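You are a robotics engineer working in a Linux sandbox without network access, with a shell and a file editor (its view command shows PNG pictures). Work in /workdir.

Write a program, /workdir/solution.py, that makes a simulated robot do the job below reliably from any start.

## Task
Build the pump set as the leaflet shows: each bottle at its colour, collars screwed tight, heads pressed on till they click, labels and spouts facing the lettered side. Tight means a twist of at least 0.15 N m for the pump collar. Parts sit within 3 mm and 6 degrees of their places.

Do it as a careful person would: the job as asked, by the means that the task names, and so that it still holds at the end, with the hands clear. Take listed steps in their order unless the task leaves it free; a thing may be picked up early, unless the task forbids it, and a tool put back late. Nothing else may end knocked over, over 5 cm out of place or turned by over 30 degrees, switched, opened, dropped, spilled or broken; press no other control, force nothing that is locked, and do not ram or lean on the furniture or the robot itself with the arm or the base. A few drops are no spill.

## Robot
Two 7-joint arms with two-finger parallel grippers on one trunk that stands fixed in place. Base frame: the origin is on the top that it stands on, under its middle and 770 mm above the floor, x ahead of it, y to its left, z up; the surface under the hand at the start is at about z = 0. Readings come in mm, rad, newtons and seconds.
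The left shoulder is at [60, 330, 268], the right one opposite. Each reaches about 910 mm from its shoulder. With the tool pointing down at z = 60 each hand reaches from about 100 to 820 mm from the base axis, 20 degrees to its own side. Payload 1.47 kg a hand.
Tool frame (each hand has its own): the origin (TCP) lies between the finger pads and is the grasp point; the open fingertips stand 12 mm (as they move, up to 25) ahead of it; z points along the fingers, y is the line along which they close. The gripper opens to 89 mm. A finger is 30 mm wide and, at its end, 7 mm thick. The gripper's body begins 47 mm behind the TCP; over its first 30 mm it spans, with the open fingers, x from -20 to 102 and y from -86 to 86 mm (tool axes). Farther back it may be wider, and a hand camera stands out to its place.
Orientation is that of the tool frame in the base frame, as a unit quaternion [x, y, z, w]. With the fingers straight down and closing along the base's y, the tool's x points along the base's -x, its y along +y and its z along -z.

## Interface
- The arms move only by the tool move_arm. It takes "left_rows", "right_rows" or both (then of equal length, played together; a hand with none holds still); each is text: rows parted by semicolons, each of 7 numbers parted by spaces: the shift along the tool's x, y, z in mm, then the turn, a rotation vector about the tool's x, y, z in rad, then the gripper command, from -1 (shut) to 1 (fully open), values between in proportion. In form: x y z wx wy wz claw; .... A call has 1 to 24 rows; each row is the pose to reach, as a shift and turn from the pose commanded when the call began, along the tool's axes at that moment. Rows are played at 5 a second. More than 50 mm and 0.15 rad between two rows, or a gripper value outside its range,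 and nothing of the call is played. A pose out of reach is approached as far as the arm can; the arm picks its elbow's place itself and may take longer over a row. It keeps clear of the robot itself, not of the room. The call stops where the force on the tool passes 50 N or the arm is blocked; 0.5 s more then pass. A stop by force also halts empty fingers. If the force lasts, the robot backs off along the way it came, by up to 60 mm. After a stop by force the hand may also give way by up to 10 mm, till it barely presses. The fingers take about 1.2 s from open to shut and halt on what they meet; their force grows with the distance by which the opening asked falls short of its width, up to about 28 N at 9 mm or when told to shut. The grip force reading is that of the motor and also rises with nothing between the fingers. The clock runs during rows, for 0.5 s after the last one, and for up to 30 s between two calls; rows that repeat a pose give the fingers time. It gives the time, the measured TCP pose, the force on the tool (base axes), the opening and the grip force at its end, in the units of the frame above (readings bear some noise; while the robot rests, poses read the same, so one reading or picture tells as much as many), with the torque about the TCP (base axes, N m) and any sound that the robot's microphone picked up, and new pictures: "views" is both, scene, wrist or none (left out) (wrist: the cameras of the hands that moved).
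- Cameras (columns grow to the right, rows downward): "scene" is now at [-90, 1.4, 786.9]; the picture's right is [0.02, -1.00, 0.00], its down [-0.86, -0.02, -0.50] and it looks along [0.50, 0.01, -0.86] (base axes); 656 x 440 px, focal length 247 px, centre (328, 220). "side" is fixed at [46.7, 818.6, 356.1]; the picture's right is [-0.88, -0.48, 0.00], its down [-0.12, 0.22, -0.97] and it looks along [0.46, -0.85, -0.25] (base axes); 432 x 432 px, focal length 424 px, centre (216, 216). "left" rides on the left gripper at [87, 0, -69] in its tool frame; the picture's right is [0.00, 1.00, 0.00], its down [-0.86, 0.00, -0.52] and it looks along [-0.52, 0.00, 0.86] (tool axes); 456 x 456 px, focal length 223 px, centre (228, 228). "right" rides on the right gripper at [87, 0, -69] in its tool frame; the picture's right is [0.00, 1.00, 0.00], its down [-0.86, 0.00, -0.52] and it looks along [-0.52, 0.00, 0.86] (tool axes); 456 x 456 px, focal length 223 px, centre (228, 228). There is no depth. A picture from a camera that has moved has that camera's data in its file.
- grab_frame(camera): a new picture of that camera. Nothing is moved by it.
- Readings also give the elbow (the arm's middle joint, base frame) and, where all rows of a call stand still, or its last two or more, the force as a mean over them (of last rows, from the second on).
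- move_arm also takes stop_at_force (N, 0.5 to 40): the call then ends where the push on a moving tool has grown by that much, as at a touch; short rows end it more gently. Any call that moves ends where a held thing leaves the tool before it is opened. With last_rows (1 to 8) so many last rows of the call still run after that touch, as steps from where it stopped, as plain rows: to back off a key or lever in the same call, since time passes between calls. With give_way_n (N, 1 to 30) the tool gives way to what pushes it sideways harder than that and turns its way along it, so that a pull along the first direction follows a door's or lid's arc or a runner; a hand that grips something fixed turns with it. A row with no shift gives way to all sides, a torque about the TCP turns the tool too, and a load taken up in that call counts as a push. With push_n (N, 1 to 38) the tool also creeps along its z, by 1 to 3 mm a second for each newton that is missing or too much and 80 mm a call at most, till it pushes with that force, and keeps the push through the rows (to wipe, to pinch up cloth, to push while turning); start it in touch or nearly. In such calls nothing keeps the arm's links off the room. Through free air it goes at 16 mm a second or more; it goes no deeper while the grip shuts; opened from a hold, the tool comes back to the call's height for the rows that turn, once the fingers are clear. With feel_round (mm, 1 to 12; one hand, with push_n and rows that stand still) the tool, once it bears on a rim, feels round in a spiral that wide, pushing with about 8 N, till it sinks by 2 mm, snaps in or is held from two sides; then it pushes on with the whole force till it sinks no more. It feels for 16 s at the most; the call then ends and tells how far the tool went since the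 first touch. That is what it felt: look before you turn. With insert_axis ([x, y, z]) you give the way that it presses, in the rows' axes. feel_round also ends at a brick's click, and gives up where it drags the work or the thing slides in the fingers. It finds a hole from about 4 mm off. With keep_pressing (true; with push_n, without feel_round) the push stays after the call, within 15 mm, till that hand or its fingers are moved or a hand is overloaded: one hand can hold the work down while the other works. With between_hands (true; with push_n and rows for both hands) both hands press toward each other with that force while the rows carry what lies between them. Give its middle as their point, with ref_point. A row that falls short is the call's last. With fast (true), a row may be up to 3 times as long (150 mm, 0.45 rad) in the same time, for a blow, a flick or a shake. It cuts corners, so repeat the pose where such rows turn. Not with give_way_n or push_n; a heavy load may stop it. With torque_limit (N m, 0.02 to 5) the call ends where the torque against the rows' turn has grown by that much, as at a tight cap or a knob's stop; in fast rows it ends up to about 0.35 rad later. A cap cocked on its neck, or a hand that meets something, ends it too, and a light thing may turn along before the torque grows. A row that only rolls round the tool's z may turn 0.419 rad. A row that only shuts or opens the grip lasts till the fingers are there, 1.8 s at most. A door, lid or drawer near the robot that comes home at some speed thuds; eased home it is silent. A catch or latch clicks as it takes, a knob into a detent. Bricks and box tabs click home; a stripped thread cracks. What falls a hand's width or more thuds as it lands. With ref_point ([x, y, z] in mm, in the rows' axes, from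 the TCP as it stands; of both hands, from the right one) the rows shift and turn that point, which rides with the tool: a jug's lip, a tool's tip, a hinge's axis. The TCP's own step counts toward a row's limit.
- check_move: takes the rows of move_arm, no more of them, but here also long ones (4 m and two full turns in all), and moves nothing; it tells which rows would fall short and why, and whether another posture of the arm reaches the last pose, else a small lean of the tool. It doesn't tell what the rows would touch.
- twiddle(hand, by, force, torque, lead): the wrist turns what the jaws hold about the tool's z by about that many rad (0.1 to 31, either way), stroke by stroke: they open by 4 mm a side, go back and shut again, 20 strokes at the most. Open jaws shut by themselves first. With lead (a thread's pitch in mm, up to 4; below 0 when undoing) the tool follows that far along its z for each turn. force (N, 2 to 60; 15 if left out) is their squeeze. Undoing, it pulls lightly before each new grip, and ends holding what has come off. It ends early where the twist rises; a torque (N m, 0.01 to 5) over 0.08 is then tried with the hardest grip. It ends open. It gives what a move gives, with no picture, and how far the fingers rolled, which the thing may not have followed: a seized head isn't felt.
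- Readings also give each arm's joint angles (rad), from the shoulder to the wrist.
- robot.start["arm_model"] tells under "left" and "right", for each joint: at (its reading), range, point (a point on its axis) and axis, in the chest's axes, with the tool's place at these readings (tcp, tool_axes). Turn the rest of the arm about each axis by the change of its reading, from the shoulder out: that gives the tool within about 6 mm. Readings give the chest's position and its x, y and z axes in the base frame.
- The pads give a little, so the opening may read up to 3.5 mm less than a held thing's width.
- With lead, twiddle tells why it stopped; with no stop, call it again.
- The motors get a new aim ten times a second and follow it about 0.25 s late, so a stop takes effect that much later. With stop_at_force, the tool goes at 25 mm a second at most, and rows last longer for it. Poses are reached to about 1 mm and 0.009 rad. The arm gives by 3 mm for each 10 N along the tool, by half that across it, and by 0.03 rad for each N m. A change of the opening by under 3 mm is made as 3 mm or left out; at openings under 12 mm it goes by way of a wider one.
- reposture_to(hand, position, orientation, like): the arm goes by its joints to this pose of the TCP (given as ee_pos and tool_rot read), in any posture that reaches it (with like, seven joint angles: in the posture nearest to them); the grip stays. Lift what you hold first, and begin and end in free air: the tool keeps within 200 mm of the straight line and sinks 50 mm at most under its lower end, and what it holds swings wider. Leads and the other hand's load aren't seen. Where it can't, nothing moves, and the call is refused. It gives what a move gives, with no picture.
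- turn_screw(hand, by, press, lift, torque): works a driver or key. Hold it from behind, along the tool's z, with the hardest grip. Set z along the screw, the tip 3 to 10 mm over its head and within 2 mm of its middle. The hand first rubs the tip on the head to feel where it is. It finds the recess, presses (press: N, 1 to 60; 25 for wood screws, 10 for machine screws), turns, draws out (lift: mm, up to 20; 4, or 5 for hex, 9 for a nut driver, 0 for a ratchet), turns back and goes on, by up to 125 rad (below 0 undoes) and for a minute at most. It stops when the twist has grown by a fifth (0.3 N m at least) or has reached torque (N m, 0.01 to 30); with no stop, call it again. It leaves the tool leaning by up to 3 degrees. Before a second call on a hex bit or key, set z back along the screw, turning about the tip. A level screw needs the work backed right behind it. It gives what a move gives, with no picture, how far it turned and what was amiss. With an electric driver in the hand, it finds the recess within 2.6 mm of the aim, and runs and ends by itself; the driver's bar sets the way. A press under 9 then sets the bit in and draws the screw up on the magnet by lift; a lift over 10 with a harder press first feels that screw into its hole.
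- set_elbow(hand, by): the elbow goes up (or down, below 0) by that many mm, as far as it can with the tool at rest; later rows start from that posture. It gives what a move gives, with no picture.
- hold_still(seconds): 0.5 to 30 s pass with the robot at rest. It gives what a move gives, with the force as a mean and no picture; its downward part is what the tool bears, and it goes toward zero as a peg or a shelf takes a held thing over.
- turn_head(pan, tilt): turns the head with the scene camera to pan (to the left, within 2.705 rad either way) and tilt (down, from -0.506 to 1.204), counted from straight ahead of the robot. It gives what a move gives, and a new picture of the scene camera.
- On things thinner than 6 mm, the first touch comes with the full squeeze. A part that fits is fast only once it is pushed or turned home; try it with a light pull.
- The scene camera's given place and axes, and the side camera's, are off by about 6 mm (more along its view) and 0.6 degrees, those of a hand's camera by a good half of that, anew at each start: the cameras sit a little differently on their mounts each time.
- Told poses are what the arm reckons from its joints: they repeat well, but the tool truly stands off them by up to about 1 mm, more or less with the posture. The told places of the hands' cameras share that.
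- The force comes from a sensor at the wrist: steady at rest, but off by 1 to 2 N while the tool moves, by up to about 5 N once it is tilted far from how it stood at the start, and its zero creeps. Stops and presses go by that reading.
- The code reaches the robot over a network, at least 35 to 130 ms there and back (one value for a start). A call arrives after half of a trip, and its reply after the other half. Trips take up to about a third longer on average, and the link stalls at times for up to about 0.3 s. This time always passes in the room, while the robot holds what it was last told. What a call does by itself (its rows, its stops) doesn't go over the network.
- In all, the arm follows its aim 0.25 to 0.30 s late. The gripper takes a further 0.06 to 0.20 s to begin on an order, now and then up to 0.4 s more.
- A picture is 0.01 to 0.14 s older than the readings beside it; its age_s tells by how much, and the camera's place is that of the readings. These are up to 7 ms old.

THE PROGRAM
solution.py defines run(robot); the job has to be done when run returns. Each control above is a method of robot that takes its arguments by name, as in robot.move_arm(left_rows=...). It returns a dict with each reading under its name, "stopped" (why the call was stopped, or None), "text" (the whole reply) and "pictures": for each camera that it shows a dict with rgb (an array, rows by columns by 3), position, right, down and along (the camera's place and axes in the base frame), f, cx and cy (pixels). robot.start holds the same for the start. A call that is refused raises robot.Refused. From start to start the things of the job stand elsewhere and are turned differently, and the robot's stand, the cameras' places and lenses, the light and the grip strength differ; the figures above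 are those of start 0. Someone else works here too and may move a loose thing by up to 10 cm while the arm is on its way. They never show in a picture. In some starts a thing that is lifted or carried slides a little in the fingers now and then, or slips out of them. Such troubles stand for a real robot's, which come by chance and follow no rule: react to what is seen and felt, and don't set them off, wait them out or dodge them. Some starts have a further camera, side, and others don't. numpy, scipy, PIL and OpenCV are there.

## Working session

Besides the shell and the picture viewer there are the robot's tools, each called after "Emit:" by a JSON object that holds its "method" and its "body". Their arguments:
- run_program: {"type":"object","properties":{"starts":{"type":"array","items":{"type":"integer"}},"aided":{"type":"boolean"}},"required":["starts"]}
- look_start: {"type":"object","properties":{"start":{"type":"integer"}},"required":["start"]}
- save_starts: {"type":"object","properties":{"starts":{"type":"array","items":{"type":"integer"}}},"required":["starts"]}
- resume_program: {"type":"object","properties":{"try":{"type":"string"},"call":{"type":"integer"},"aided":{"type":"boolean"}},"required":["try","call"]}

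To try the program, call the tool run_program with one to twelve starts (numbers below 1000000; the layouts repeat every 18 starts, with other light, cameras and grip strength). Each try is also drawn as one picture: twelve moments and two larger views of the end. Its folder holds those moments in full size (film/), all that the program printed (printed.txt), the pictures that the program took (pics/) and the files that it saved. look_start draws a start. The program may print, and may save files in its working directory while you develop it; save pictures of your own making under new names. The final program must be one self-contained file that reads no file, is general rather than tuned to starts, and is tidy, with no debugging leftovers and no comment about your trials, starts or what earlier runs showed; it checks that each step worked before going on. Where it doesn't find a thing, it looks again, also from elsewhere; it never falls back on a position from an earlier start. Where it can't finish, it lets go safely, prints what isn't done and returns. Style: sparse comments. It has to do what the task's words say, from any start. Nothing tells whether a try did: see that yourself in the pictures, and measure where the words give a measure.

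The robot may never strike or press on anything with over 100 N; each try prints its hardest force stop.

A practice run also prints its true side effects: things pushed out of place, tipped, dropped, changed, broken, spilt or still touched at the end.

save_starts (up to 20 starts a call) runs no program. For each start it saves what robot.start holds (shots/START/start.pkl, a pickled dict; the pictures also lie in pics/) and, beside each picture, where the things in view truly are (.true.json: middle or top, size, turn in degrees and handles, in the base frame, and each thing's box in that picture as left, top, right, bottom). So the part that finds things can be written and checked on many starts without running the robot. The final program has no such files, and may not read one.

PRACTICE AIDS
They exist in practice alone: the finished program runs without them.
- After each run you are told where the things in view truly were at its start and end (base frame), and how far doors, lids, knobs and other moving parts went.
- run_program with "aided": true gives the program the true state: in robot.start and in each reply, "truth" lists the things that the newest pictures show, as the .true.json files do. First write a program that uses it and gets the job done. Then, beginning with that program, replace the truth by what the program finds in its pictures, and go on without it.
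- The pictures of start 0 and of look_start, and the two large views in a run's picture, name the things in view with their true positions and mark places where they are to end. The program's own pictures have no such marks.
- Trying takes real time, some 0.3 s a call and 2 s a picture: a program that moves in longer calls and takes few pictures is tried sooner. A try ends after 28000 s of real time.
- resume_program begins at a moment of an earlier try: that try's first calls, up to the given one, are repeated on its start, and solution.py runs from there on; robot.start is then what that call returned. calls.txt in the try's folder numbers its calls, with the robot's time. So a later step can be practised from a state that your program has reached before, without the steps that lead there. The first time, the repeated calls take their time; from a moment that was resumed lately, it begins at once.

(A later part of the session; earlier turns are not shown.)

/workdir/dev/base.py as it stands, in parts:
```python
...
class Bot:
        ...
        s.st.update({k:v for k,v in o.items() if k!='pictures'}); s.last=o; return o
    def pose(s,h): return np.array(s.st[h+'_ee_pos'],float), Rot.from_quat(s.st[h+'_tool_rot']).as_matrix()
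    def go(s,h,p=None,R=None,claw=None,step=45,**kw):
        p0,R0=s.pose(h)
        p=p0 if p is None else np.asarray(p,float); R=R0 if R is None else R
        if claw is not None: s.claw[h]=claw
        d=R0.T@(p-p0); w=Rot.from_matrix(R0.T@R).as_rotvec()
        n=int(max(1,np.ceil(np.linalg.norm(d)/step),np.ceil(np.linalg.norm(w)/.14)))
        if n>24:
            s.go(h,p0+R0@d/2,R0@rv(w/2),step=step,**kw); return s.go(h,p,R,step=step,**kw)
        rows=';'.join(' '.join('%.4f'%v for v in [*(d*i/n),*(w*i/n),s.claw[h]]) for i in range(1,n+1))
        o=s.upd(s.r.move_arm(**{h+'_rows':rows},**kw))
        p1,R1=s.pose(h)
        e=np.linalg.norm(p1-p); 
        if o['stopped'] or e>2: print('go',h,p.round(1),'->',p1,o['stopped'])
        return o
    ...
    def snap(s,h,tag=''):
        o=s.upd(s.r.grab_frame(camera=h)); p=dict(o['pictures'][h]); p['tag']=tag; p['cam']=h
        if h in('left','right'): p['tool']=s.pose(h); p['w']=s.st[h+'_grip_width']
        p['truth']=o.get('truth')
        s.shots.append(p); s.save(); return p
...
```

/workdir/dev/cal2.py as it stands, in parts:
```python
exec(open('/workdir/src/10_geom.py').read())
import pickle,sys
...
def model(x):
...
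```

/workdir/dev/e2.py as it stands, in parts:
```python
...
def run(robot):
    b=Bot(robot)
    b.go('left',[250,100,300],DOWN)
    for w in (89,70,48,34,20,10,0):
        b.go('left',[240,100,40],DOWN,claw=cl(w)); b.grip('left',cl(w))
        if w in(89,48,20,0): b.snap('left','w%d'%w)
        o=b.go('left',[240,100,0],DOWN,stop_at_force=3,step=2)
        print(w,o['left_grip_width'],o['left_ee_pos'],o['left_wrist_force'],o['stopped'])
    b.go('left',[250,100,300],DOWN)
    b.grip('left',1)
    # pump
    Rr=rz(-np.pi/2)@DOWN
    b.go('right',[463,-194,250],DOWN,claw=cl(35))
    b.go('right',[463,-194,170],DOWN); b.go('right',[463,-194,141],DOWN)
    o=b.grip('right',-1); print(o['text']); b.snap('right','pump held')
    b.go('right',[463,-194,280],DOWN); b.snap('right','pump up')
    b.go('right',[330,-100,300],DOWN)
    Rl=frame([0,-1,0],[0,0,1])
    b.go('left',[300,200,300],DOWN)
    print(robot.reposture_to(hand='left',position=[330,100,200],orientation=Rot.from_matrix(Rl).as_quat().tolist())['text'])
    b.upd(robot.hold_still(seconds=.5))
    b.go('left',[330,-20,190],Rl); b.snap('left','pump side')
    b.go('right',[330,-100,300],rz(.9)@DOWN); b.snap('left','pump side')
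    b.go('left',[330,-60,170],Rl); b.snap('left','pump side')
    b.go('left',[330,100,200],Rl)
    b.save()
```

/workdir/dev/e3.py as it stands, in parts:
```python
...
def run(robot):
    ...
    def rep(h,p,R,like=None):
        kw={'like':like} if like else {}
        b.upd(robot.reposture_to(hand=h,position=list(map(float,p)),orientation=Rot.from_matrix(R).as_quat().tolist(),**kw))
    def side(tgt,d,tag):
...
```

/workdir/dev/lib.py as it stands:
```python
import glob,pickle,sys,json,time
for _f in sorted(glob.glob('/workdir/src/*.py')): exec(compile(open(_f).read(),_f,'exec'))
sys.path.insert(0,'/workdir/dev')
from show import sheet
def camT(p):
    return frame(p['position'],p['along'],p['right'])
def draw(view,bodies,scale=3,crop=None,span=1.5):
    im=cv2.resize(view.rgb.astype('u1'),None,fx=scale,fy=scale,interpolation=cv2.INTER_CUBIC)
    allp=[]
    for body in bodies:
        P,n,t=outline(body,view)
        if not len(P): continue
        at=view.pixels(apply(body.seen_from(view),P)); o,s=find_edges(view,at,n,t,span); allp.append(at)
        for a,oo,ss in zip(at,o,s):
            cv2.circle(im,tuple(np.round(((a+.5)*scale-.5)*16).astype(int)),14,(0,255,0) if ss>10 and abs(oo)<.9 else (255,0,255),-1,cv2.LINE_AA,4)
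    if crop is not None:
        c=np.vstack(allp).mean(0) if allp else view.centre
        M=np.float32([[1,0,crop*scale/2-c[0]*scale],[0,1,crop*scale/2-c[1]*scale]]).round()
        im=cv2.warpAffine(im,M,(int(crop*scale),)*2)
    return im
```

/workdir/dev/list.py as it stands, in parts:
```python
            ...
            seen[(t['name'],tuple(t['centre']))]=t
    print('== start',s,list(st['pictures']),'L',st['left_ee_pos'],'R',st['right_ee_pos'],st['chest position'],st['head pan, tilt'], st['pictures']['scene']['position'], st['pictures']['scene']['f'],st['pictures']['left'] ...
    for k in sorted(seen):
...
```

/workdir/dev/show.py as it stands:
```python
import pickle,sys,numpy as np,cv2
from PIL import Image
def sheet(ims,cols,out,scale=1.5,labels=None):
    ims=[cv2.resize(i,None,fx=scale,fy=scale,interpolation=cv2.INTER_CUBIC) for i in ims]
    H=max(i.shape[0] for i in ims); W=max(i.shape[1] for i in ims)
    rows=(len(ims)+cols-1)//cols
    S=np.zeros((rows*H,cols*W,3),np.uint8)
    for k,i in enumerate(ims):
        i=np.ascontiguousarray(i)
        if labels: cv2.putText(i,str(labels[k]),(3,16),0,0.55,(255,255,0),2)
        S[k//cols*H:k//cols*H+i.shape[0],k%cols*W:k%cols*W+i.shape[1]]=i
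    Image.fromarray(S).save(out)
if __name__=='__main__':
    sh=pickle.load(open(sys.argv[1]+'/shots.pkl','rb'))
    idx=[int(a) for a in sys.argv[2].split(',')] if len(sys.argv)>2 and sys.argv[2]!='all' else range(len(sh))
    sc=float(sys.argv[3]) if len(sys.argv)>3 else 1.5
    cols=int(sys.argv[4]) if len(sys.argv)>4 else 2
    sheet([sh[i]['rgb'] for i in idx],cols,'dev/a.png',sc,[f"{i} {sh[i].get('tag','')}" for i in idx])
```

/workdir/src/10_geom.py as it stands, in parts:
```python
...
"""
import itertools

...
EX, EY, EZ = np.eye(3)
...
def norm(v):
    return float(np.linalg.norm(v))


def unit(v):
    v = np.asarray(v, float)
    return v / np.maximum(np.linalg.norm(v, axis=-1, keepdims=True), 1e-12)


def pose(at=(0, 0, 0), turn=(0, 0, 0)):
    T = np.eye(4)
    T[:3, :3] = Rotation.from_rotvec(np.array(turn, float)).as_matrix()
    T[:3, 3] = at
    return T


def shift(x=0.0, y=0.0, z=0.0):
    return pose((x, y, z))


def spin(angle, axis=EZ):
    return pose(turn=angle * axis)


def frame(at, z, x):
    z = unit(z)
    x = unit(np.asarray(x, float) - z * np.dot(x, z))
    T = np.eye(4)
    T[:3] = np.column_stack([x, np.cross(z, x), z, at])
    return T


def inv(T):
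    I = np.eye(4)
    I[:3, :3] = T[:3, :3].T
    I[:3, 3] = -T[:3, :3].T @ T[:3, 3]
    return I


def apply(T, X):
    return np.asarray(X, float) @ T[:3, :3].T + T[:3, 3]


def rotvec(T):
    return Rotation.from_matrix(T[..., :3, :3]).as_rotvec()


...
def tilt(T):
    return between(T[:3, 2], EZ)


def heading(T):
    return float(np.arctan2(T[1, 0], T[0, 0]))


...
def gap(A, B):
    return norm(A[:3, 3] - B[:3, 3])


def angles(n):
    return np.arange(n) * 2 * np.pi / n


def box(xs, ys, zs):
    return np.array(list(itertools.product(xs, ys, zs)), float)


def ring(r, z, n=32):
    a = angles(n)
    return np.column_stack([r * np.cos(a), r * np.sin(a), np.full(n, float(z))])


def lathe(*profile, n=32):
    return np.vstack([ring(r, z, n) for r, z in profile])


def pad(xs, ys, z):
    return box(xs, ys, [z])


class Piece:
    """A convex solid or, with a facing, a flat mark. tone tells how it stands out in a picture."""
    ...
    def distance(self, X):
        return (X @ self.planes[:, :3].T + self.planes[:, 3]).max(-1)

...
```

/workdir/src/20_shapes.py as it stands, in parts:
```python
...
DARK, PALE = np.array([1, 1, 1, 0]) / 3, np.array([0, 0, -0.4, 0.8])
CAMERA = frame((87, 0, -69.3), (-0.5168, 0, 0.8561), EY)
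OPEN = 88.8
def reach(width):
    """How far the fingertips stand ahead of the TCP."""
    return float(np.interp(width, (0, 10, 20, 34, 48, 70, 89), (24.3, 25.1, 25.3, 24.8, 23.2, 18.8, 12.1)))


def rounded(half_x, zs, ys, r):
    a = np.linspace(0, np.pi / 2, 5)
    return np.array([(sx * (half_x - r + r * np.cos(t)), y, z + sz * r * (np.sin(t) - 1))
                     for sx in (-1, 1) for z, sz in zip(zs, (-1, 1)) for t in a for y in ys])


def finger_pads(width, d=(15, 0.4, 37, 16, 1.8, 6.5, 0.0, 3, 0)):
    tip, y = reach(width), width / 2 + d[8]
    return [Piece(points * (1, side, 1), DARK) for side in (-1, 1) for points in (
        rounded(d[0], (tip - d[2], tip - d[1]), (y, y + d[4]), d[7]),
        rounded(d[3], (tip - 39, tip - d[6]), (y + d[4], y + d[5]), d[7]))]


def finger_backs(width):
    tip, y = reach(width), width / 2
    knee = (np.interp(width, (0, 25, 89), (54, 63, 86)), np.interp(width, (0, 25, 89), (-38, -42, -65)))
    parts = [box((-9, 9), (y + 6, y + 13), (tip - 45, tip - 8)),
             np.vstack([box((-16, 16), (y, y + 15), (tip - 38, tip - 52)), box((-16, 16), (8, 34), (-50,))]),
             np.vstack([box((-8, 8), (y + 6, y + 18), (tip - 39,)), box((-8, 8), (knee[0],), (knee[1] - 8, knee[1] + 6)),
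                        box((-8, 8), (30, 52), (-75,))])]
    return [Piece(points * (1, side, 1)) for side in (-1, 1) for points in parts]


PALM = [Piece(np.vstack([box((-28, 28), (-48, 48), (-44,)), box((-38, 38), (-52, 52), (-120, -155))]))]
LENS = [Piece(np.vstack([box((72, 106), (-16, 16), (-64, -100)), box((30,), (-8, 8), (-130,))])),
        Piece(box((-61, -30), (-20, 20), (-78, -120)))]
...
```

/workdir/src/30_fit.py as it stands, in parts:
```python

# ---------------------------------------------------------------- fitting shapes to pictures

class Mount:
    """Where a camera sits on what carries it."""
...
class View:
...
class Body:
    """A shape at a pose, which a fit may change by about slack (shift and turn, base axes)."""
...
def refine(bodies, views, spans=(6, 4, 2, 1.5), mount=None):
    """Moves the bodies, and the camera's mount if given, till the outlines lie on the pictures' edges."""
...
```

View /workdir/dev/a.png

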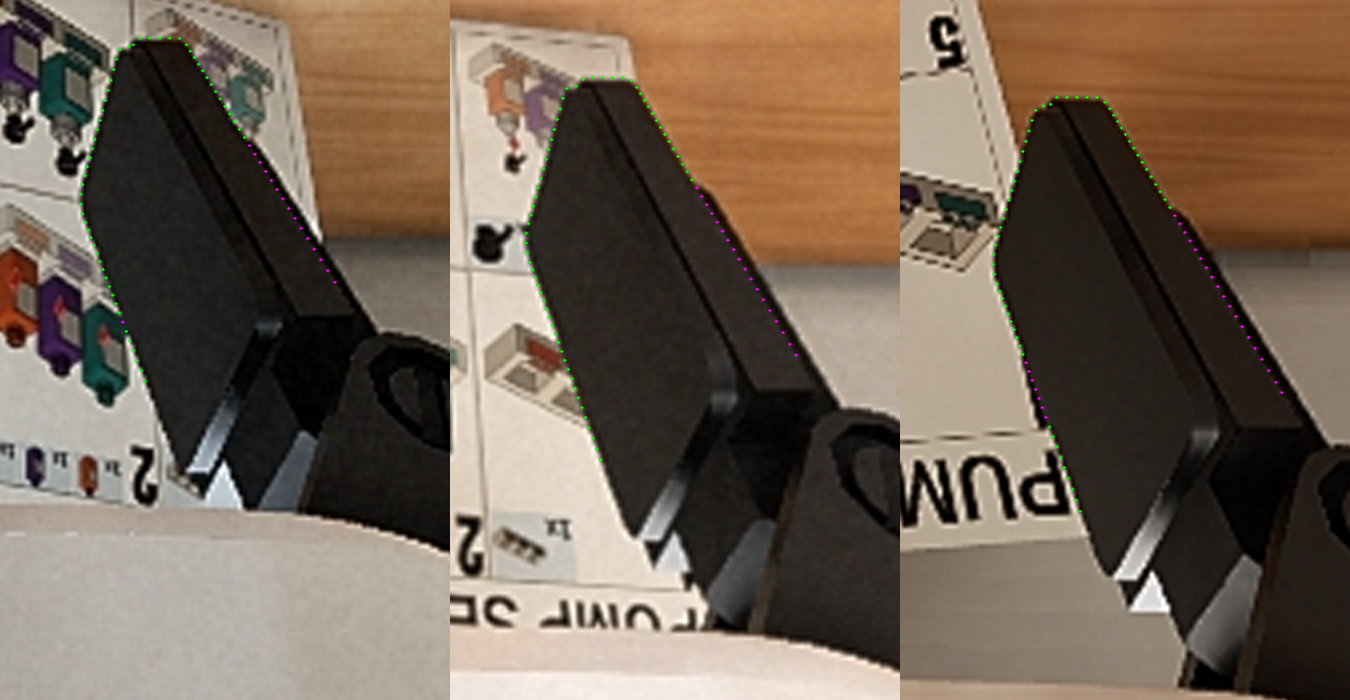

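```bash
cd /workdir; python3 - <<'E'
s=open('src/20_shapes.py').read()
s=s.replace("parts = [box((-9, 9), (y + 6, y + 13), (tip - 45, tip - 8)),","parts = [box((-12, 12), (y + 6, y + 13), (tip - 45, tip - 9)),")
s+='''
COLOURS = ("teal", "purple", "orange")

# Each part has its z along its axis and its label or spout toward -y.
NECK_TOP = 112.0
BOTTLE = [Piece(np.vstack([rounded(h, (-h, h), (z,), 3)[:, (0, 2, 1)] for h, z in ((22, 0), (24, 3), (24, 91), (22, 94))])),
          Piece(lathe((13.5, 94), (13.5, NECK_TOP))),
          Piece(ring(9.5, NECK_TOP), DARK, EZ)]
LABEL = Piece(box((-18, 18), (-24,), (43, 87)), PALE, -EY)

PUMP = [Piece(lathe((2, -98), (3, -96), (3, -38), n=16), PALE), Piece(lathe((4, -38), (7, -30), (7, 0), n=24), PALE),
        Piece(lathe((12, 0), (12, 2)), PALE), Piece(lathe((7.1, 2), (7.1, 20), n=24), PALE),
        Piece(lathe((4, 20), (4, 35), (3.2, 36), n=24), PALE)]

COLLAR = [Piece(lathe((17, 0), (17, 18.5), (15.8, 20))), Piece(ring(8, 20), DARK, EZ)]


def tube(r, *spine):
    return np.vstack([apply(frame(at, way, EX), ring(r, 0, 12)) for at, way in spine])


HEAD = [Piece(lathe((8, 0), (8, 10), n=24), DARK), Piece(lathe((9, 10), (12.5, 13), (12.5, 21.5), (11.5, 22.5)), DARK),
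        Piece(tube(3.8, ((0, -10, 17), -EY), ((0, -32, 16.5), (0, -1, -0.3))), DARK),
        Piece(tube(3.5, ((0, -32, 16.5), (0, -1, -0.3)), ((0, -38, 12), (0, -1, -1))), DARK)]

SHELF_TOP, SHELF_Y, PUMP_PITCH, BOARD_TOP = 112.0, 90.0, 62.0, 8.0
RACK = [Piece(box((-105, 105), (-125, 125), (0, BOARD_TOP))), Piece(box((-100, 100), (65, 115), (BOARD_TOP, SHELF_TOP)))]
RACK += [Piece(lathe((3, BOARD_TOP), (3, 19), n=8) + (x, -68, 0)) for x in (-PUMP_PITCH, 0, PUMP_PITCH)]
LEAFLET = [Piece(np.vstack([pad((-210, 210), (-97, 97), 0), pad((-210, 210), (25, 50), 267)]))]
MAST = [Piece(box((-80, 85), (-45, 45), (0, 70))), Piece(box((-130, 25), (-45, 45), (0, 900)))]
'''
open('src/20_shapes.py','w').write(s)
E
cat > src/50_arm.py <<'E'


# ---------------------------------------------------------------- arms

class Setback(Exception):
    """A step that did not work out; it may be tried again."""


class Chain:
    """An arm's kinematics, for many postures at once."""

    def __init__(self, model, chest):
        self.at, (self.low, self.high) = np.array(model["at"]), np.array(model["range"]).T
        self.points, self.axes = np.array(model["point"]) + chest, unit(model["axis"])
        self.tool = frame(np.array(model["tcp"]) + chest, model["tool_axes"][2], model["tool_axes"][0])
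        self.skew = [np.cross(np.eye(3), axis) for axis in self.axes]

    def forward(self, q):
        T = np.tile(np.eye(4), (len(q), 1, 1))
        points, axes = np.zeros((2, len(q), 7, 3))
        for i, K in enumerate(self.skew):
            points[:, i] = T[:, :3, :3] @ self.points[i] + T[:, :3, 3]
            axes[:, i] = T[:, :3, :3] @ self.axes[i]
            a = (q[:, i] - self.at[i])[:, None, None]
            T[:, :3, :3] = T[:, :3, :3] @ (np.eye(3) + np.sin(a) * K + (1 - np.cos(a)) * (K @ K))
            T[:, :3, 3] = points[:, i] - T[:, :3, :3] @ self.points[i]
        return points, axes, T @ self.tool

    def solve(self, q, goal, rounds, tidy=0.0):
        """Postures near q that reach the goals, and by how much they miss. tidy lifts the elbow and eases the joints."""
        for left in range(rounds, -1, -1):
            points, axes, T = self.forward(q)
            turn = Rotation.from_matrix(goal[:, :3, :3] @ T[:, :3, :3].transpose(0, 2, 1), **TRUSTED).as_rotvec()
            miss = np.hstack([(goal[:, :3, 3] - T[:, :3, 3]) / 300, turn])
            if not left:
                return q, 300 * np.linalg.norm(miss, axis=1)
            J = np.concatenate([np.cross(axes, T[:, None, :3, 3] - points) / 300, axes], 2)
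            wish = np.zeros_like(q)
            if tidy and left > 4:
                wish[:, :3] = np.cross(axes[:, :3], points[:, 3:4] - points[:, :3])[..., 2] / 400
                wish[:, 2] -= 0.25 * q[:, 2]
                wish += 1.5 * (np.maximum(self.low + 0.5 - q, 0) - np.maximum(q - self.high + 0.5, 0))
                wish *= tidy
            rest = miss - (wish[:, None] @ J)[:, 0]
            step = wish + (J @ np.linalg.solve(J.transpose(0, 2, 1) @ J + 1e-3 * np.eye(6), rest[..., None]))[..., 0]
            step /= np.maximum(np.abs(step).max(1, keepdims=True) / 0.4, 1)
            q = np.clip(q + step, self.low + 0.02, self.high - 0.02)

    def margin(self, q):
        return np.minimum(q - self.low, self.high - q).min(-1)


def blend(A, B, part):
    T = A @ pose(turn=part * rotvec(inv(A) @ B))
    T[:3, 3] = A[:3, 3] + part * (B[:3, 3] - A[:3, 3])
    return T


def skin(pieces, spacing):
    """Points on the surfaces of the pieces, about so far apart."""
    found = []
    for piece in pieces:
        if piece.facing is None:
            X = piece.points
            for a, b, c in X[ConvexHull(X).simplices]:
                n = int(max(norm(a - b), norm(b - c), norm(a - c)) / spacing) + 1
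                i, j = np.triu_indices(n + 1)
                found.append(a + np.outer(n - j, b - a) / n + np.outer(i, c - a) / n)
    found = np.vstack(found)
    return found[np.unique(np.round(found / spacing), axis=0, return_index=True)[1]]


@functools.lru_cache(None)
def hand_skin(width):
    backs = finger_backs(width)
    return np.vstack([skin(finger_pads(width) + backs[::3], 4), skin(backs[1::3] + backs[2::3] + PALM + LENS, 10)])


def nearest(solids, X, within=60.0):
    """The distance from each point to the nearest of the solids or the table, up to a limit."""
    flat = X.reshape(-1, 3)
    room = np.minimum(flat[:, 2], within)
    for pieces, T in solids:
        local = apply(inv(T), flat)
        for piece in pieces:
            if piece.facing is None:
                near = np.flatnonzero(((local - piece.middle) ** 2).sum(1) < (piece.radius + within) ** 2)
                room[near] = np.minimum(room[near], piece.distance(local[near]))
    return room.reshape(X.shape[:-1])


class Arm:
    def __init__(self, robot, name, state):
        self.robot, self.name, self.state = robot, name, state
        self.chain = Chain(state["arm_model"][name], np.array(state["chest position"], float))
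        self.side = 1 if name == "left" else -1
        self.mount = Mount(CAMERA)
        self.opening, self.load, self.other = OPEN, None, None

    @property
    def T(self):
        return pose(self.state[self.name + "_ee_pos"], Rotation.from_quat(self.state[self.name + "_tool_rot"]).as_rotvec())

    @property
    def q(self):
        return np.array(self.state[self.name + "_joint angles"], float)

    @property
    def width(self):
        return float(self.state[self.name + "_grip_width"])

    @property
    def force(self):
        return np.array(self.state[self.name + "_wrist_force"], float)

    def call(self, control, **arguments):
        reply = getattr(self.robot, control)(**arguments)
        self.state.update({key: value for key, value in reply.items() if key != "pictures"})
        return reply

    def view(self, picture):
        carrier = frame(picture["position"], picture["along"], picture["right"]) @ inv(CAMERA)
        carrier[:3, 3] = self.T[:3, 3]
        return View(picture, self.mount, carrier, self.width)

    def look(self):
        view = self.view(self.call("grab_frame", camera=self.name)["pictures"][self.name])
        other = self.other
        for centre, r in zip(*other.balls(other.q[None], other.width, 0, 14)):
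            pass
        return view

    def balls(self, q, width, load=None):
        """Spheres that enclose the arm (the first 11), the hand and what it holds."""
        points, _, T = self.chain.forward(q)
        chain = [(0, 3, t, r) for t, r in ((0.3, 72), (0.55, 70), (0.8, 70), (1, 80))]
        chain += [(3, 4, t, r) for t, r in ((0.22, 70), (0.42, 58), (0.62, 52), (0.82, 55), (1, 62))]
        chain += [(4, 6, 0.5, 56), (4, 6, 1, 46)]
        arm = np.stack([points[:, a] * (1 - t) + points[:, b] * t for a, b, t, _ in chain], 1)
        y, knee = width / 2 + 5, np.interp(width, (0, 89), (44, 72))
        hand = [(88, 0, -82, 25), (55, 0, -112, 14), (-42, 0, -100, 28)]
        for s in (-1, 1):
            hand += [(0, 18 * s, -120, 42), (0, 20 * s, -72, 36), (0, knee * s, -55, 20),
                     (0, y * s, reach(width) - 14, 18), (0, (y + 6) * s, reach(width) - 40, 20)]
        hand = np.array(hand + ([] if load is None else list(load)), float)
        centres = np.concatenate([arm, hand[:, :3] @ T[:, :3, :3].transpose(0, 2, 1) + T[:, None, :3, 3]], 1)
        return centres, np.array([c[3] for c in chain] + list(hand[:, 3]), float)

    def room(self, q, solids, width, load=None, hand_too=True):
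        """How much room the arm has in each posture: to the things, to its own foot and to the other arm."""
        centres, radii = self.balls(q, width, load)
        count = len(radii) if hand_too else 11
        room = (nearest(solids, centres[:, :count], 140) - radii[:count]).min(1)
        for arm, first in ((self, 7), (self.other, 0)):
            offset = centres[:, first:] - arm.chain.points[0]
            offset[..., 2] = np.maximum(offset[..., 2], 0)
            bulge = np.interp(centres[:, first:, 2], (130, 220), (48, 62))
            room = np.minimum(room, (np.linalg.norm(offset, axis=2) - bulge - radii[first:]).min(1))
        theirs, sizes = self.other.balls(self.other.q[None], self.other.width)
        apart = np.linalg.norm(centres[:, :count, None] - theirs, axis=3) - radii[:count, None] - sizes
        return np.minimum(room, apart.min((1, 2)))

    def postures(self, paths, solids, width, roll=(0, 0)):
        """For each path of tool poses: the cost of the best posture that can follow it, and that posture at its start.

        roll is how far the tool must be free to turn about its z at the path's end.
        """
        paths = np.array(paths)
        chain, shoulder = self.chain, self.chain.points[0]
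        seeds = np.array([(0, -0.3, 0, 2.2, j5, j6, j7) for j7 in (-2, 0, 2)
                          for j5, j6 in ((0, 1.2), (1.4, 1), (-1.4, 1), (2.6, -1), (-2.6, -1))], float)
        goals = np.repeat(paths, len(seeds), 0)
        q = np.tile(seeds, (len(paths), 1))
        way = goals[:, -1, :3, 3] - 200 * goals[:, -1, :3, 2] - shoulder
        q[:, 0] = np.arctan2(way[:, 1], way[:, 0]) * chain.axes[0, 2]
        q, miss = chain.solve(q, goals[:, -1], 45, tidy=0.5)
        alive = np.flatnonzero(miss < 1)
        costs, starts = np.full(len(goals), np.inf), q.copy()
        if len(alive):
            q, goals = q[alive], goals[alive]
            _, axes, T = chain.forward(q)
            sense = (axes[:, 6] * T[:, :3, 2]).sum(1)
            margin = np.min([chain.margin(q + np.outer(sense * r, np.eye(7)[6])) for r in roll], 0)
            room, worst = self.room(q, solids, width, hand_too=False), np.zeros(len(q))
            for k in range(paths.shape[1] - 1, 0, -1):
                for part in (0.34, 0.67, 1):
                    goal = np.repeat([blend(path[k], path[k - 1], part) for path in paths], len(seeds), 0)[alive]
                    q, miss = chain.solve(q, goal, 5)
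                    margin, worst = np.minimum(margin, chain.margin(q)), np.maximum(worst, miss)
                room = np.minimum(room, self.room(q, solids, width, hand_too=False))
            elbow = chain.forward(q)[0][:, 3, 2]
            cost = (0.12 * np.abs(q - self.q).max(1) + 6 * np.maximum(0.45 - margin, 0) + np.maximum(35 - room, 0) / 15
                    + np.maximum(540 - elbow, 0) / 100 + 0.5 * (q[:, 5] < 0) + 0.2 * np.abs(q[:, 2]))
            costs[alive] = np.where((worst < 1.5) & (margin > 0.1) & (room > 2), cost, np.inf)
            starts[alive] = q
        best = costs.reshape(len(paths), -1).argmin(1) + len(seeds) * np.arange(len(paths))
        return costs[best], starts[best]

    def route(self, goal, solids, load):
        """Postures to pass on the way to the goal."""
        start, chain = self.q, self.chain
        ends = self.room(np.array([start, goal]), solids, self.width, load)

        def free(a, b):
            q = np.linspace(a, b, int(np.abs(a - b).max() / 0.04) + 2)
            need = np.minimum(25, np.minimum(ends[0] - 2 + 60 * np.abs(q - start).max(1), ends[1] - 2 + 60 * np.abs(q - goal).max(1)))
            return (self.room(q, solids, self.width, load) >= need).all()

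        def raised(q, by):
            T = shift(z=by) @ chain.forward(q[None])[2][0]
            return chain.solve(q[None], T[None], 12)[0][0]

        height = [chain.forward(q[None])[2][0, 2, 3] for q in (start, goal)]
        if free(start, goal):
            return [goal]
        random = np.random.default_rng(0)
        for level in [200, 260, 320, 380] + [None] * 300:
            if level:
                via = [raised(q, level - z) for q, z in zip((start, goal), height) if z < level - 5]
            else:
                lift = random.uniform(200, 400)
                ups = [raised(q, max(lift - z, 0)) for q, z in zip((start, goal), height)]
                middle = raised((start + goal) / 2, 60) + random.normal(0, random.uniform(0.2, 0.9), 7)
                via = [ups[0], np.clip(middle, chain.low + 0.2, chain.high - 0.2), ups[1]]
            stops = [start] + via + [goal]
            if via and all(free(a, b) for a, b in zip(stops, stops[1:])):
                for k in range(len(stops) - 2, 0, -1):
                    if free(stops[k - 1], stops[k + 1]):
                        del stops[k]
                return stops[1:]
        raise Setback("no free way for the %s arm" % self.name)

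    def swing(self, goal, depth=0):
        """Goes by the joints to a posture, in halves where the whole is refused."""
        T = self.chain.forward(goal[None])[2][0]
        try:
            reply = self.call("reposture_to", hand=self.name, position=T[:3, 3].tolist(), like=goal.tolist(),
                              orientation=Rotation.from_matrix(T[:3, :3]).as_quat().tolist())
        except self.robot.Refused:
            if depth == 2:
                raise Setback("the %s arm was refused its way" % self.name) from None
            self.swing((self.q + goal) / 2, depth + 1)
            return self.swing(goal, depth + 1)
        if reply["stopped"] and gap(self.T, T) > 10:
            raise Setback("the %s arm was stopped: %s" % (self.name, reply["stopped"]))

    def rows(self, poses, step, turn=0.14):
        start = last = self.T
        rows = []
        for goal in poses:
            n = max(1, int(np.ceil(max(gap(last, goal) / step, norm(rotvec(inv(last) @ goal)) / turn))))
            rows += [inv(start) @ blend(last, goal, (i + 1) / n) for i in range(n)]
            last = goal
        return rows

    def text(self, rows):
        claw = np.clip(self.opening / 44.5 - 1, -1, 1) if self.opening < OPEN else 1
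        return ";".join(" ".join("%.4f" % v for v in (*row[:3, 3], *rotvec(row), claw)) for row in rows)

    def move(self, *poses, step=45.0, opening=None, **options):
        """Goes along straight lines through the poses; returns why it was stopped, if it was."""
        if opening is not None:
            self.opening = opening
        rows = self.rows(poses, step)
        if len(rows) > 24:
            start = self.T
            return (self.move(*[start @ row for row in rows[:20]], step=50, **options)
                    or self.move(*[start @ row for row in rows[20:]], step=50, **options))
        return self.call("move_arm", **{self.name + "_rows": self.text(rows)}, **options)["stopped"]

    def grip(self, opening):
        self.move(self.T, opening=opening)
        return self.width
E
python3 - <<'E'
s=open('/workdir/src/50_arm.py').read()
s=s.replace("turn = Rotation.from_matrix(goal[:, :3, :3] @ T[:, :3, :3].transpose(0, 2, 1), **TRUSTED).as_rotvec()","turn = turn_between(T[:, :3, :3], goal[:, :3, :3])")
s=s.replace('''        view = self.view(self.call("grab_frame", camera=self.name)["pictures"][self.name])
        other = self.other
        for centre, r in zip(*other.balls(other.q[None], other.width, 0, 14)):
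            pass
        return view
''','''        return self.view(self.call("grab_frame", camera=self.name)["pictures"][self.name])
''')
s=s.replace('''class Chain:''','''def turn_between(A, B):
    """The rotation vectors that turn each A into its B."""
    sine = np.cross(A, B, axis=1).sum(2) / 2
    size = np.maximum(np.linalg.norm(sine, axis=1), 1e-9)
    return sine * (np.arctan2(size, ((A * B).sum((1, 2)) - 1) / 2) / size)[:, None]


class Chain:''')
open('/workdir/src/50_arm.py','w').write(s)
s=open('/workdir/src/10_geom.py').read().replace("import itertools","import functools\nimport itertools")
open('/workdir/src/10_geom.py','w').write(s)
E
cat > dev/kin1.py <<'E'
exec(open('/workdir/dev/lib.py').read())
def arms(s):
    st=pickle.load(open(f'/workdir/shots/{s}/start.pkl','rb'))
    L,R=Arm(None,'left',st),Arm(None,'right',st); L.other,R.other=R,L; return L,R
L,R=arms(1)
print(L.chain.forward(L.q[None])[2][0].round(2),L.T.round(2))
# controller vs min-norm
q=R.q[None]
for p in np.linspace(R.T[:3,3],[463,-194,250],8).tolist()+np.linspace([463,-194,250],[463,-194,141],8).tolist(): q,m=R.chain.solve(q,frame(p,-EZ,-EX)[None],4)
print(q.round(2),m,'real [1.74, -0.164, -1.395, 2.337, -0.218, 0.846, -2.649]')
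def down(p,yaw,t=0): return frame(p,-EZ,[np.cos(yaw),np.sin(yaw),0])@spin(t,EY)
for arm,p in ((L,(183,388,100)),(L,(166,426,100)),(L,(188,361,100)),(L,(118,215,35)),(L,(177,477,35)),(L,(197,219,100)),(L,(350,50,100)),(R,(196,-335,35)),(R,(212,-322,45)),(R,(172,-238,45)),(R,(130,-123,45)),(R,(226,-396,45)),(R,(350,200,150))):
  for t in (0,.4,-.4):
    t0=time.time()
    paths=[[shift(z=80)@down(p,a,t),down(p,a,t)] for a in angles(12)]
    c,q=arm.postures(paths,[(MAST,np.eye(4))],60)
    print(arm.name,p,t,c.round(1),q[c.argmin()].round(2) if np.isfinite(c.min()) else '',round(time.time()-t0,2))
E
python3 dev/kin1.py
```

```text
[[ -1.     0.     0.   373.29]
 [  0.     1.     0.   119.06]
 [ -0.     0.    -1.   353.48]
 [  0.     0.     0.     1.  ]] [[ -1.    0.    0.  373.4]
 [  0.    1.    0.  119.2]
 [ -0.    0.   -1.  353.2]
 [  0.    0.    0.    1. ]]
[[ 1.75 -0.17 -1.41  2.34 -0.22  0.85 -2.65]] [0.00052517] real [1.74, -0.164, -1.395, 2.337, -0.218, 0.846, -2.649]
left (183, 388, 100) 0 [4.1 4.6 3.9 inf inf 4.2 inf inf inf inf inf 4.4] [ 0.28 -0.69 -0.41  2.73  2.85 -1.08 -2.  ] 0.04
left (183, 388, 100) 0.4 [inf inf inf inf inf 3.1 4.7 inf 4.  3.5 inf inf] [ 0.14 -0.25 -0.14  2.6   2.9  -1.16 -0.37] 0.05
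left (183, 388, 100) -0.4 [2.5 2.3 2.7 3.7 inf inf inf inf inf inf inf 3.5] [-0.47 -0.84 -0.    2.82  0.02  1.56  0.04] 0.05
left (166, 426, 100) 0 [3.2 3.6 3.8 3.3 inf 4.6 4.1 inf inf 3.5 inf 4.7] [-1.47 -0.67  0.43  2.72 -2.84 -1.07  1.87] 0.05
left (166, 426, 100) 0.4 [inf inf inf inf inf 3.4 3.6 4.3 3.8 3.  3.6 inf] [-0.95 -0.91 -0.11  2.86  0.13  1.53 -2.6 ] 0.04
left (166, 426, 100) -0.4 [2.5 2.2 2.2 2.9 3.8 inf inf inf inf inf inf 3.8] [-0.65 -0.81  0.    2.81 -0.05  1.54 -0.12] 0.05
left (188, 361, 100) 0 [4.6 4.7 4.  inf inf 4.6 inf inf 4.4 inf inf 4. ] [ 0.47 -0.71 -0.4   2.75  2.85 -1.08 -1.79] 0.04
left (188, 361, 100) 0.4 [inf inf inf inf 4.2 4.2 inf inf 4.  inf inf inf] [-0.74 -0.24  0.12  2.59 -2.94 -1.17  0.3 ] 0.04
left (188, 361, 100) -0.4 [2.5 2.5 3.2 inf inf inf inf inf inf inf 4.7 3.2] [-0.14 -0.87 -0.    2.84 -0.05  1.57 -0.13] 0.04
left (118, 215, 35) 0 [4.4 inf 4.1 inf inf inf 4.5 inf 4.3 4.7 inf 4.3] [ 0.32 -0.6   0.5   2.88 -2.77 -0.84 -1.61] 0.04
left (118, 215, 35) 0.4 [inf inf inf inf inf inf 3.5 inf inf inf inf inf] [ 0.78 -0.13 -0.19  2.71 -2.89 -0.91  0.4 ] 0.05
left (118, 215, 35) -0.4 [3.4 inf inf inf inf inf inf inf 4.7 3.5 2.6 2.8] [-0.57 -0.53  1.4   2.64 -2.7  -1.07  2.49] 0.04
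left (177, 477, 35) 0 [inf 1.5 1.3 1.3 inf inf 1.3 inf inf 1.4 1.4 inf] [ 0.26 -0.49 -0.88  2.71  2.63 -0.83 -0.2 ] 0.04
left (177, 477, 35) 0.4 [2.7 3.9 inf 3.1 1.7 1.7 2.2 2.3 2.3 1.6 2.  1.1] [-1.69 -0.13  0.16  2.7  -2.63 -0.84  0.69] 0.05
left (177, 477, 35) -0.4 [1.8 1.4 1.4 1.7 2.  1.4 2.6 4.2 inf 3.9 1.9 1.9] [-0.95 -0.48  0.    2.81  0.04  1.21  0.08] 0.05
left (197, 219, 100) 0 [2.2 2.2 2.4 2.2 3.7 4.3 2.2 2.2 2.5 2.3 2.1 2.1] [ 1.79 -0.68 -0.71  2.64  2.67 -1.1  -2.75] 0.04
left (197, 219, 100) 0.4 [3.  3.3 1.9 2.3 1.9 1.8 1.6 2.2 1.8 2.3 4.6 inf] [ 0.64 -0.73 -0.18  2.77  0.08  1.44 -2.63] 0.05
left (197, 219, 100) -0.4 [1.7 2.2 1.8 2.2 inf inf 3.2 3.5 2.2 1.9 1.4 1.3] [ 0.63 -0.65 -0.    2.72  0.04  1.47  0.09] 0.05
left (350, 50, 100) 0 [0.4 0.4 0.5 0.6 2.2 1.8 0.1 0.1 0.1 0.2 0.3 0.3] [ 0.77 -0.16 -0.    2.36 -0.    0.94 -2.37] 0.05
left (350, 50, 100) 0.4 [0.4 0.5 0.6 0.7 2.4 1.7 0.3 0.1 0.1 0.1 0.5 0.7] [ 0.59 -0.03 -0.01  2.23  0.39  1.16 -2.23] 0.05
left (350, 50, 100) -0.4 [0.4 0.4 0.4 0.5 0.9 0.5 0.1 0.1 0.2 0.2 0.3 0.3] [ 0.88 -0.31 -0.    2.6  -0.51  0.66 -1.89] 0.05
right (196, -335, 35) 0 [4.3 3.8 3.9 inf 3.5 inf inf inf 3.7 inf 3.5 3.8] [-0.77 -0.55  0.48  2.85 -2.8  -0.82 -2.68] 0.04
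right (196, -335, 35) 0.4 [inf inf inf 3.8 3.  inf inf inf 3.  inf inf inf] [-0.24 -0.09 -0.25  2.67 -2.91 -0.91  0.38] 0.05
right (196, -335, 35) -0.4 [1.8 2.6 3.1 inf inf inf inf inf inf 4.3 2.5 2.4] [ 1.67 -0.54 -1.44  2.61  2.69 -1.07 -2.47] 0.05
right (212, -322, 45) 0 [2.9 2.7 2.4 3.4 2.6 3.7 inf inf 2.3 3.4 2.7 2.3] [-0.8  -0.55  0.58  2.79 -2.75 -0.86 -1.59] 0.04
right (212, -322, 45) 0.4 [inf inf 4.3 2.9 2.5 2.9 3.4 3.5 2.7 2.8 4.  inf] [-0.22 -0.09 -0.19  2.63 -2.87 -0.94  0.44] 0.05
right (212, -322, 45) -0.4 [2.  2.3 2.8 3.3 4.2 inf inf inf 4.2 3.2 2.3 2.5] [ 1.76 -0.54 -1.47  2.55  2.71 -1.11 -2.45] 0.04
right (172, -238, 45) 0 [2.7 3.5 3.4 2.7 3.9 3.5 3.6 inf inf 2.5 3.7 3.4] [-0.12 -0.57  0.54  2.81 -2.77 -0.86 -1.47] 0.04
right (172, -238, 45) 0.4 [inf inf inf inf 3.8 2.8 inf 4.  4.3 3.1 3.2 4.4] [ 0.28 -0.13 -0.12  2.68 -2.85 -0.93  0.47] 0.04
right (172, -238, 45) -0.4 [2.5 2.  2.7 3.  3.6 4.6 inf inf inf inf 4.  2.7] [ 2.32 -0.59 -1.42  2.57  2.71 -1.1  -2.35] 0.05
right (130, -123, 45) 0 [inf inf 1.4 1.3 inf inf 1.1 1.  inf inf inf inf] [-0.11 -0.49  1.06  2.6  -2.58 -0.88 -0.01] 0.05
right (130, -123, 45) 0.4 [inf 4.  2.7 2.6 2.2 1.  1.5 1.  inf 3.2 3.6 3.9] [ 1.3  -0.45 -0.25  2.76  0.11  1.16 -2.64] 0.05
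right (130, -123, 45) -0.4 [1.8 1.1 0.7 1.1 3.2 3.6 inf 4.1 2.8 2.3 2.  0.9] [ 1.19 -0.38  0.    2.7   0.06  1.21  0.11] 0.05
right (226, -396, 45) 0 [1.8 1.8 3.1 1.7 1.6 3.6 2.9 1.7 inf 2.2 1.7 1.7] [-1.43 -0.51  0.77  2.72 -2.67 -0.86  0.  ] 0.04
right (226, -396, 45) 0.4 [inf 2.7 1.3 2.2 1.8 2.1 2.1 2.4 1.8 1.8 3.5 inf] [-1.12 -0.19  0.09  2.72 -2.66 -0.87  0.7 ] 0.05
right (226, -396, 45) -0.4 [1.6 2.  1.9 2.  3.6 inf inf 2.6 1.4 2.  1.8 1.5] [-1.19 -0.19  0.15  2.72 -2.65 -0.88 -2.46] 0.05
right (350, 200, 150) 0 [inf inf inf inf inf inf inf inf inf inf inf inf]  0.05
right (350, 200, 150) 0.4 [inf inf inf inf inf inf inf inf inf inf inf inf]  0.04
right (350, 200, 150) -0.4 [inf inf inf inf inf inf inf inf inf inf inf inf]  0.05
```

```bash
cd /workdir; cat > dev/xlib.py <<'E'

import pickle
SHOTS=[]
class Spy:
    """wraps the robot: logs calls and keeps pictures"""
    def __init__(s,r,verbose=False): s.r=r; s.start=r.start; s.Refused=r.Refused; s.verbose=verbose; s.truth=None; s.tag=''
    def __getattr__(s,n):
        def f(**kw):
            try: o=getattr(s.r,n)(**kw)
            except s.r.Refused as e:
                print('  REFUSED',n,e); raise
            if o.get('stopped') : print('  [%.1f] %s stopped: %s'%(o['t'],n,o['stopped'][:150]))
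            extra=[l for l in o['text'].split('\n') if not l.startswith(('t:','left_','right_','chest','head pan','left joints','right joints','stopped'))]
            if extra: print('  [%.1f] %s: %s'%(o['t'],n,' | '.join(extra)[:400]))
            if o.get('pictures'):
                s.truth=o.get('truth')
                for c,p in o['pictures'].items():
                    SHOTS.append(dict(p,cam=c,tag=s.tag,truth=o.get('truth'),state={k:v for k,v in o.items() if k not in('pictures','truth','text')}))
            return o
        return f
def dump(): pickle.dump(SHOTS,open('shots.pkl','wb'))
def down(p,yaw,t=0): return frame(p,-EZ,[np.cos(yaw),np.sin(yaw),0])@spin(t,EY)
def truthT(t):
    off={'pump caddy':(0,0,20),'pump collar':(0,0,10),'pump head':(0,-13.5,11.2),'dip tube pump':(0,0,-31),'pump parts rack':(0,0,56),'leaflet':(0,0,133)}.get(t['name'],(0,0,56))
    return pose(t['centre'],(0,0,np.radians(t['yaw'])))@pose(-np.array(off,float))
def things(tr): return tr['things'] if isinstance(tr,dict) else tr
def fmt(T): return '%s yaw %.1f tilt %.1f'%(T[:3,3].round(1),np.degrees(heading(T)),np.degrees(tilt(T)))
E
cat > dev/e4.py <<'E'
def run(robot):
    robot=Spy(robot)
    try: main(robot)
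    finally: dump()
def main(robot):
    st=dict(robot.start); L,R=Arm(robot,'left',st),Arm(robot,'right',st); L.other,R.other=R,L
    tr=things(st['truth']); get=lambda n:[truthT(t) for t in tr if t['name']==n]
    caddy=get('pump caddy')[0]; rack=get('pump parts rack')[0]
    solids=[(MAST,np.eye(4)),(CADDY,caddy),(RACK,rack),(LEAFLET,pose((700,153,0),(0,0,np.radians(-97)))),([Piece(box((100,600),(-900,-480),(0,400)))],np.eye(4))]
    bottles={c:get(c+' pump bottle')[0] for c in COLOURS}
    def goto(arm,paths,w,roll=(0,0)):
        c,q=arm.postures(paths,solids,w,roll); k=c.argmin(); assert np.isfinite(c[k]),'no posture'
        for s in arm.route(q[k],solids+[(BOTTLE,T) for T in bottles.values()],None): arm.swing(s)
        print(' goto',arm.name,k,c[k].round(2),'dq',np.abs(arm.q-q[k]).max().round(3),'err',(arm.T[:3,3]-paths[k][0][:3,3]).round(1),st['t'])
        return paths[k]
    def home(arm): goto(arm,[[down((300,340*arm.side,330),a)]*2 for a in angles(12)],OPEN)
    def show(arm,tag): print(' ',tag,fmt(arm.T@spin(np.pi,EY)),'F',arm.force,'M',st[arm.name+'_moment'],'w',arm.width,'t',st['t'])
    def tshow(name):
        for t in things(robot.truth):
            if name in t['name']: print('   truth',t['name'],t['centre'],t['yaw'],t['tilt'])
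    seen={}
    for arm in (R,L):
        vs=[]
        for a,z in ((0,110),(2.1,130),(4.2,110)):
            robot.tag='cal'
            goto(arm,[[down(caddy[:3,3]+(0,0,z)-20*np.array([np.cos(b),np.sin(b),0]),b)]*2 for b in (a-.3,a,a+.3)],OPEN); vs.append(arm.look())
        fing=Body(finger_pads(OPEN),np.eye(4),[0]*6,held='fingers',screens=[(finger_backs(OPEN),np.eye(4))])
        refine([fing],vs,(10,8,6,4,2),arm.mount)
        cb=Body(CADDY,caddy,(20,20,.7,.001,.001,.1)); refine([cb,fing],vs,(6,4,2,1.5,1.5),arm.mount)
        m=inv(CAMERA)@arm.mount.T; print(arm.name,'mount',m[:3,3].round(2),np.degrees(rotvec(m)).round(2),'caddy',fmt(cb.T),cb.support,fing.support)
        seen[arm.name]=cb.T
        if arm is R: home(R)
    # bottle
    robot.tag='bottle'
    B=bottles['teal']; 
    G=[frame((0,0,86),-EZ,s*EX) for s in(1,-1)]
    L.opening=OPEN
    path=goto(L,[[shift(z=70)@B@g,B@g] for g in G],70); g=inv(B)@path[1]
    v=L.look(); b=Body(BOTTLE,B,(5,5,1,.01,.01,.1)); refine([b],[v]); print('bottle',fmt(b.T),b.support); B=b.T
    L.move(B@g,opening=66); show(L,'at'); L.grip(0); show(L,'grip'); L.move(shift(z=130)@B@g); show(L,'up')
    v=L.look(); b=Body(BOTTLE,inv(g),(3,.3,3,.005,.05,.005),held=True); refine([b],[v]); print('in hand',(b.T@g)[:3,3].round(2),np.degrees(rotvec(b.T@g)).round(2),b.support)
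    del bottles['teal']
    P=seen['left']@shift(-PITCH)
    goto(L,[[P@shift(z=130)@g,P@shift(z=5)@g]],48)
    L.move(P@shift(z=48)@g); show(L,'over'); L.move(P@shift(z=46)@g); show(L,'over'); L.look(); tshow('teal')
    L.move(P@shift(z=-2)@g,step=5,stop_at_force=5); show(L,'in'); print('bottom',(L.T@inv(g))[:3,3])
    L.grip(64); L.move(shift(z=70)@L.T); v=L.look(); tshow('teal'); tshow('caddy')
    b=Body(BOTTLE,P@shift(z=5),(5,5,3,.01,.01,.1)); refine([b],[v]); print('bottle',fmt(b.T),b.support)
    bottles['teal']=b.T
    home(L)
    # pump
    robot.tag='pump'
    U=get('dip tube pump')[0]
    path=goto(R,[[down(U[:3,3]+(0,0,70),a),down(U[:3,3]+(0,0,29),a)] for a in (0,np.pi)],30)
    R.grip(34); v=R.look(); b=Body(PUMP[2:],U,(5,5,.5,.005,.005,0)); refine([b],[v]); print('pump',fmt(b.T),b.support)
    T=path[1].copy(); T[:2,3]=b.T[:2,3]; R.move(T); show(R,'at'); R.grip(0); show(R,'grip'); g=inv(b.T)@R.T; R.move(shift(z=135)@R.T); R.look(); show(R,'up')
    P=seen['right']@shift(-PITCH); N=P[:3,3]
    path=goto(R,[[down(N+(0,0,265),a),down(N+(0,0,146),a)] for a in angles(12)],14)
    v=R.look(); b=Body(BOTTLE,P@shift(z=5),(3,3,3,.01,.01,.1)); refine([b],[v]); print('bottle',fmt(b.T),b.support)
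    R.move(shift(z=-60)@path[0],step=10,stop_at_force=4); show(R,'half'); R.look()
    R.move(shift(z=-10)@path[1],step=5,stop_at_force=4); show(R,'in'); R.grip(40); R.move(shift(z=30)@R.T); R.look(); tshow('dip'); tshow('teal')
    R.move(shift(z=40)@R.T)
    # collar
    robot.tag='collar'
    C=get('pump collar')[0]
    path=goto(R,[[down(C[:3,3]+(0,0,170),a),down(C[:3,3]+(0,0,31),a)] for a in (np.pi,)],50)
    R.move(shift(z=40)@path[1],opening=46); v=R.look(); b=Body(COLLAR,C,(5,5,.5,.005,.005,0)); refine([b],[v]); print('collar',fmt(b.T),b.support)
    T=path[1].copy(); T[:2,3]=b.T[:2,3]; R.move(T); show(R,'at'); R.grip(0); show(R,'grip'); R.move(shift(z=180)@R.T); R.look(); show(R,'up')
    path=goto(R,[[down(N+(0,0,200),a),down(N+(0,0,130),a)] for a in angles(12)],34,(-1,1))
    R.look()
    R.move(shift(z=-10)@path[1],step=4,stop_at_force=4); show(R,'on'); R.look(); tshow('collar')
    for i in range(3):
        o=R.call('twiddle',hand='right',by=15,torque=.2,lead=3); print(o['text']); print([k for k in o if k not in robot.start]); show(R,'tw')
        if i==0: R.look(); tshow('collar'); tshow('caddy'); tshow('teal')
        if 'twist' in o['text']: break
    R.opening=50; R.move(shift(z=40)@R.T); R.look(); tshow('collar');tshow('caddy'); tshow('teal'); tshow('dip'); R.move(shift(z=40)@R.T)
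    # head
    robot.tag='head'
    H=get('pump head')[0]
    G=[frame((0,0,34.5),-EZ,s*EY) for s in(1,-1)]
    path=goto(R,[[shift(z=150)@H@g,H@g] for g in G],40); g=inv(H)@path[1]
    R.move(shift(z=40)@path[1],opening=38); v=R.look(); b=Body(HEAD,H,(5,5,.5,.005,.005,.1)); refine([b],[v]); print('head',fmt(b.T),b.support)
    R.move(b.T@g); show(R,'at'); R.grip(0); show(R,'grip'); R.move(shift(z=190)@R.T); R.look(); show(R,'up')
    path=goto(R,[[P@shift(z=175)@g,P@shift(z=140)@g]],25)
    R.look(); R.move(P@shift(z=162)@g); R.look()
    R.move(P@shift(z=135)@g,step=3,stop_at_force=3); show(R,'touch'); print('socket',(R.T@inv(g))[:3,3]); R.look()
    o=R.call('move_arm',right_rows=R.text([np.eye(4)]*10),push_n=25,feel_round=3); print(o['text']); show(R,'press'); print('socket',(R.T@inv(g))[:3,3]); R.look(); tshow('head')
    R.grip(40); R.move(shift(z=40)@R.T); R.look(); tshow('head'); tshow('caddy')
E
cat src/*.py dev/xlib.py dev/e4.py > solution.py
```

```text
(no output)
```

Emit:
{"method": "run_program", "body": {"starts": [1], "aided": true}}

```text
start 1: the program crashed; ended at 0 s after 0 calls; force stops 0; side effects: none; picture: runs/007_start1/film.png
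truly, at the start (base frame, mm): pump caddy middle [378.0, 75.0, 20.0], turned 88.0 degrees; teal pump bottle middle [406.0, 288.0, 64.0], turned -70.0 degrees; dip tube pump middle [465.0, -132.0, 81.0], turned -91.0 degrees; purple pump bottle middle [482.0, 300.0, 64.0], turned 176.0 degrees; dip tube pump middle [463.0, -194.0, 81.0], turned -91.0 degrees; orange pump bottle middle [329.0, 300.0, 64.0], turned -148.0 degrees; dip tube pump middle [462.0, -256.0, 81.0], turned -91.0 degrees; pump collar middle [380.0, -131.0, 18.0], turned -91.0 degrees; pump head middle [334.0, -108.0, 19.0], turned -171.0 degrees; pump collar middle [378.0, -193.0, 18.0], turned -91.0 degrees; pump head middle [202.0, -188.0, 11.0], turned -18.0 degrees; pump collar middle [377.0, -255.0, 18.0], turned -91.0 degrees; pump head middle [317.0, -245.0, 19.0], turned 5.0 degrees; pump parts rack middle [373.0, -192.0, 56.0], turned -91.0 degrees; bottle board middle [375.0, 272.0, 4.0], turned -90.0 degrees; hair roller middle [350.0, -554.0, 133.0], turned 180.0 degrees
truly, at the end (base frame, mm): pump caddy middle [378.0, 75.0, 20.0], turned 88.0 degrees; teal pump bottle middle [406.0, 288.0, 64.0], turned -70.0 degrees; dip tube pump middle [465.0, -132.0, 81.0], turned -91.0 degrees; purple pump bottle middle [482.0, 300.0, 64.0], turned 176.0 degrees; dip tube pump middle [463.0, -194.0, 81.0], turned -91.0 degrees; orange pump bottle middle [329.0, 300.0, 64.0], turned -148.0 degrees; dip tube pump middle [462.0, -256.0, 81.0], turned -91.0 degrees; pump collar middle [380.0, -131.0, 18.0], turned -91.0 degrees; pump head middle [334.0, -108.0, 19.0], turned -171.0 degrees; pump collar middle [378.0, -193.0, 18.0], turned -91.0 degrees; pump head middle [202.0, -188.0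, 11.0], turned -18.0 degrees; pump collar middle [377.0, -255.0, 18.0], turned -91.0 degrees; pump head middle [317.0, -245.0, 19.0], turned 5.0 degrees; pump parts rack middle [373.0, -192.0, 56.0], turned -91.0 degrees; bottle board middle [375.0, 272.0, 4.0], turned -90.0 degrees; hair roller middle [350.0, -554.0, 133.0], turned 180.0 degrees
Traceback (most recent call last):
  File "solution.py", line 704, in run
    try: main(robot)
         ~~~~^^^^^^^
  File "solution.py", line 727, in main
    goto(arm,[[down(caddy[:3,3]+(0,0,z)-20*np.array([np.cos(b),np.sin(b),0]),b)]*2 for b in (a-.3,a,a+.3)],OPEN); vs.append(arm.look())
    ~~~~^^^^^^^^^^^^^^^^^^^^^^^^^^^^^^^^^^^^^^^^^^^^^^^^^^^^^^^^^^^^^^^^^^^^^^^^^^^^^^^^^^^^^^^^^^^^^^^^^^^^^^^^
  File "solution.py", line 713, in goto
    c,q=arm.postures(paths,solids,w,roll); k=c.argmin(); assert np.isfinite(c[k]),'no posture'
                                                                ~~~~~~~~~~~^^^^^^
AssertionError: no posture
```

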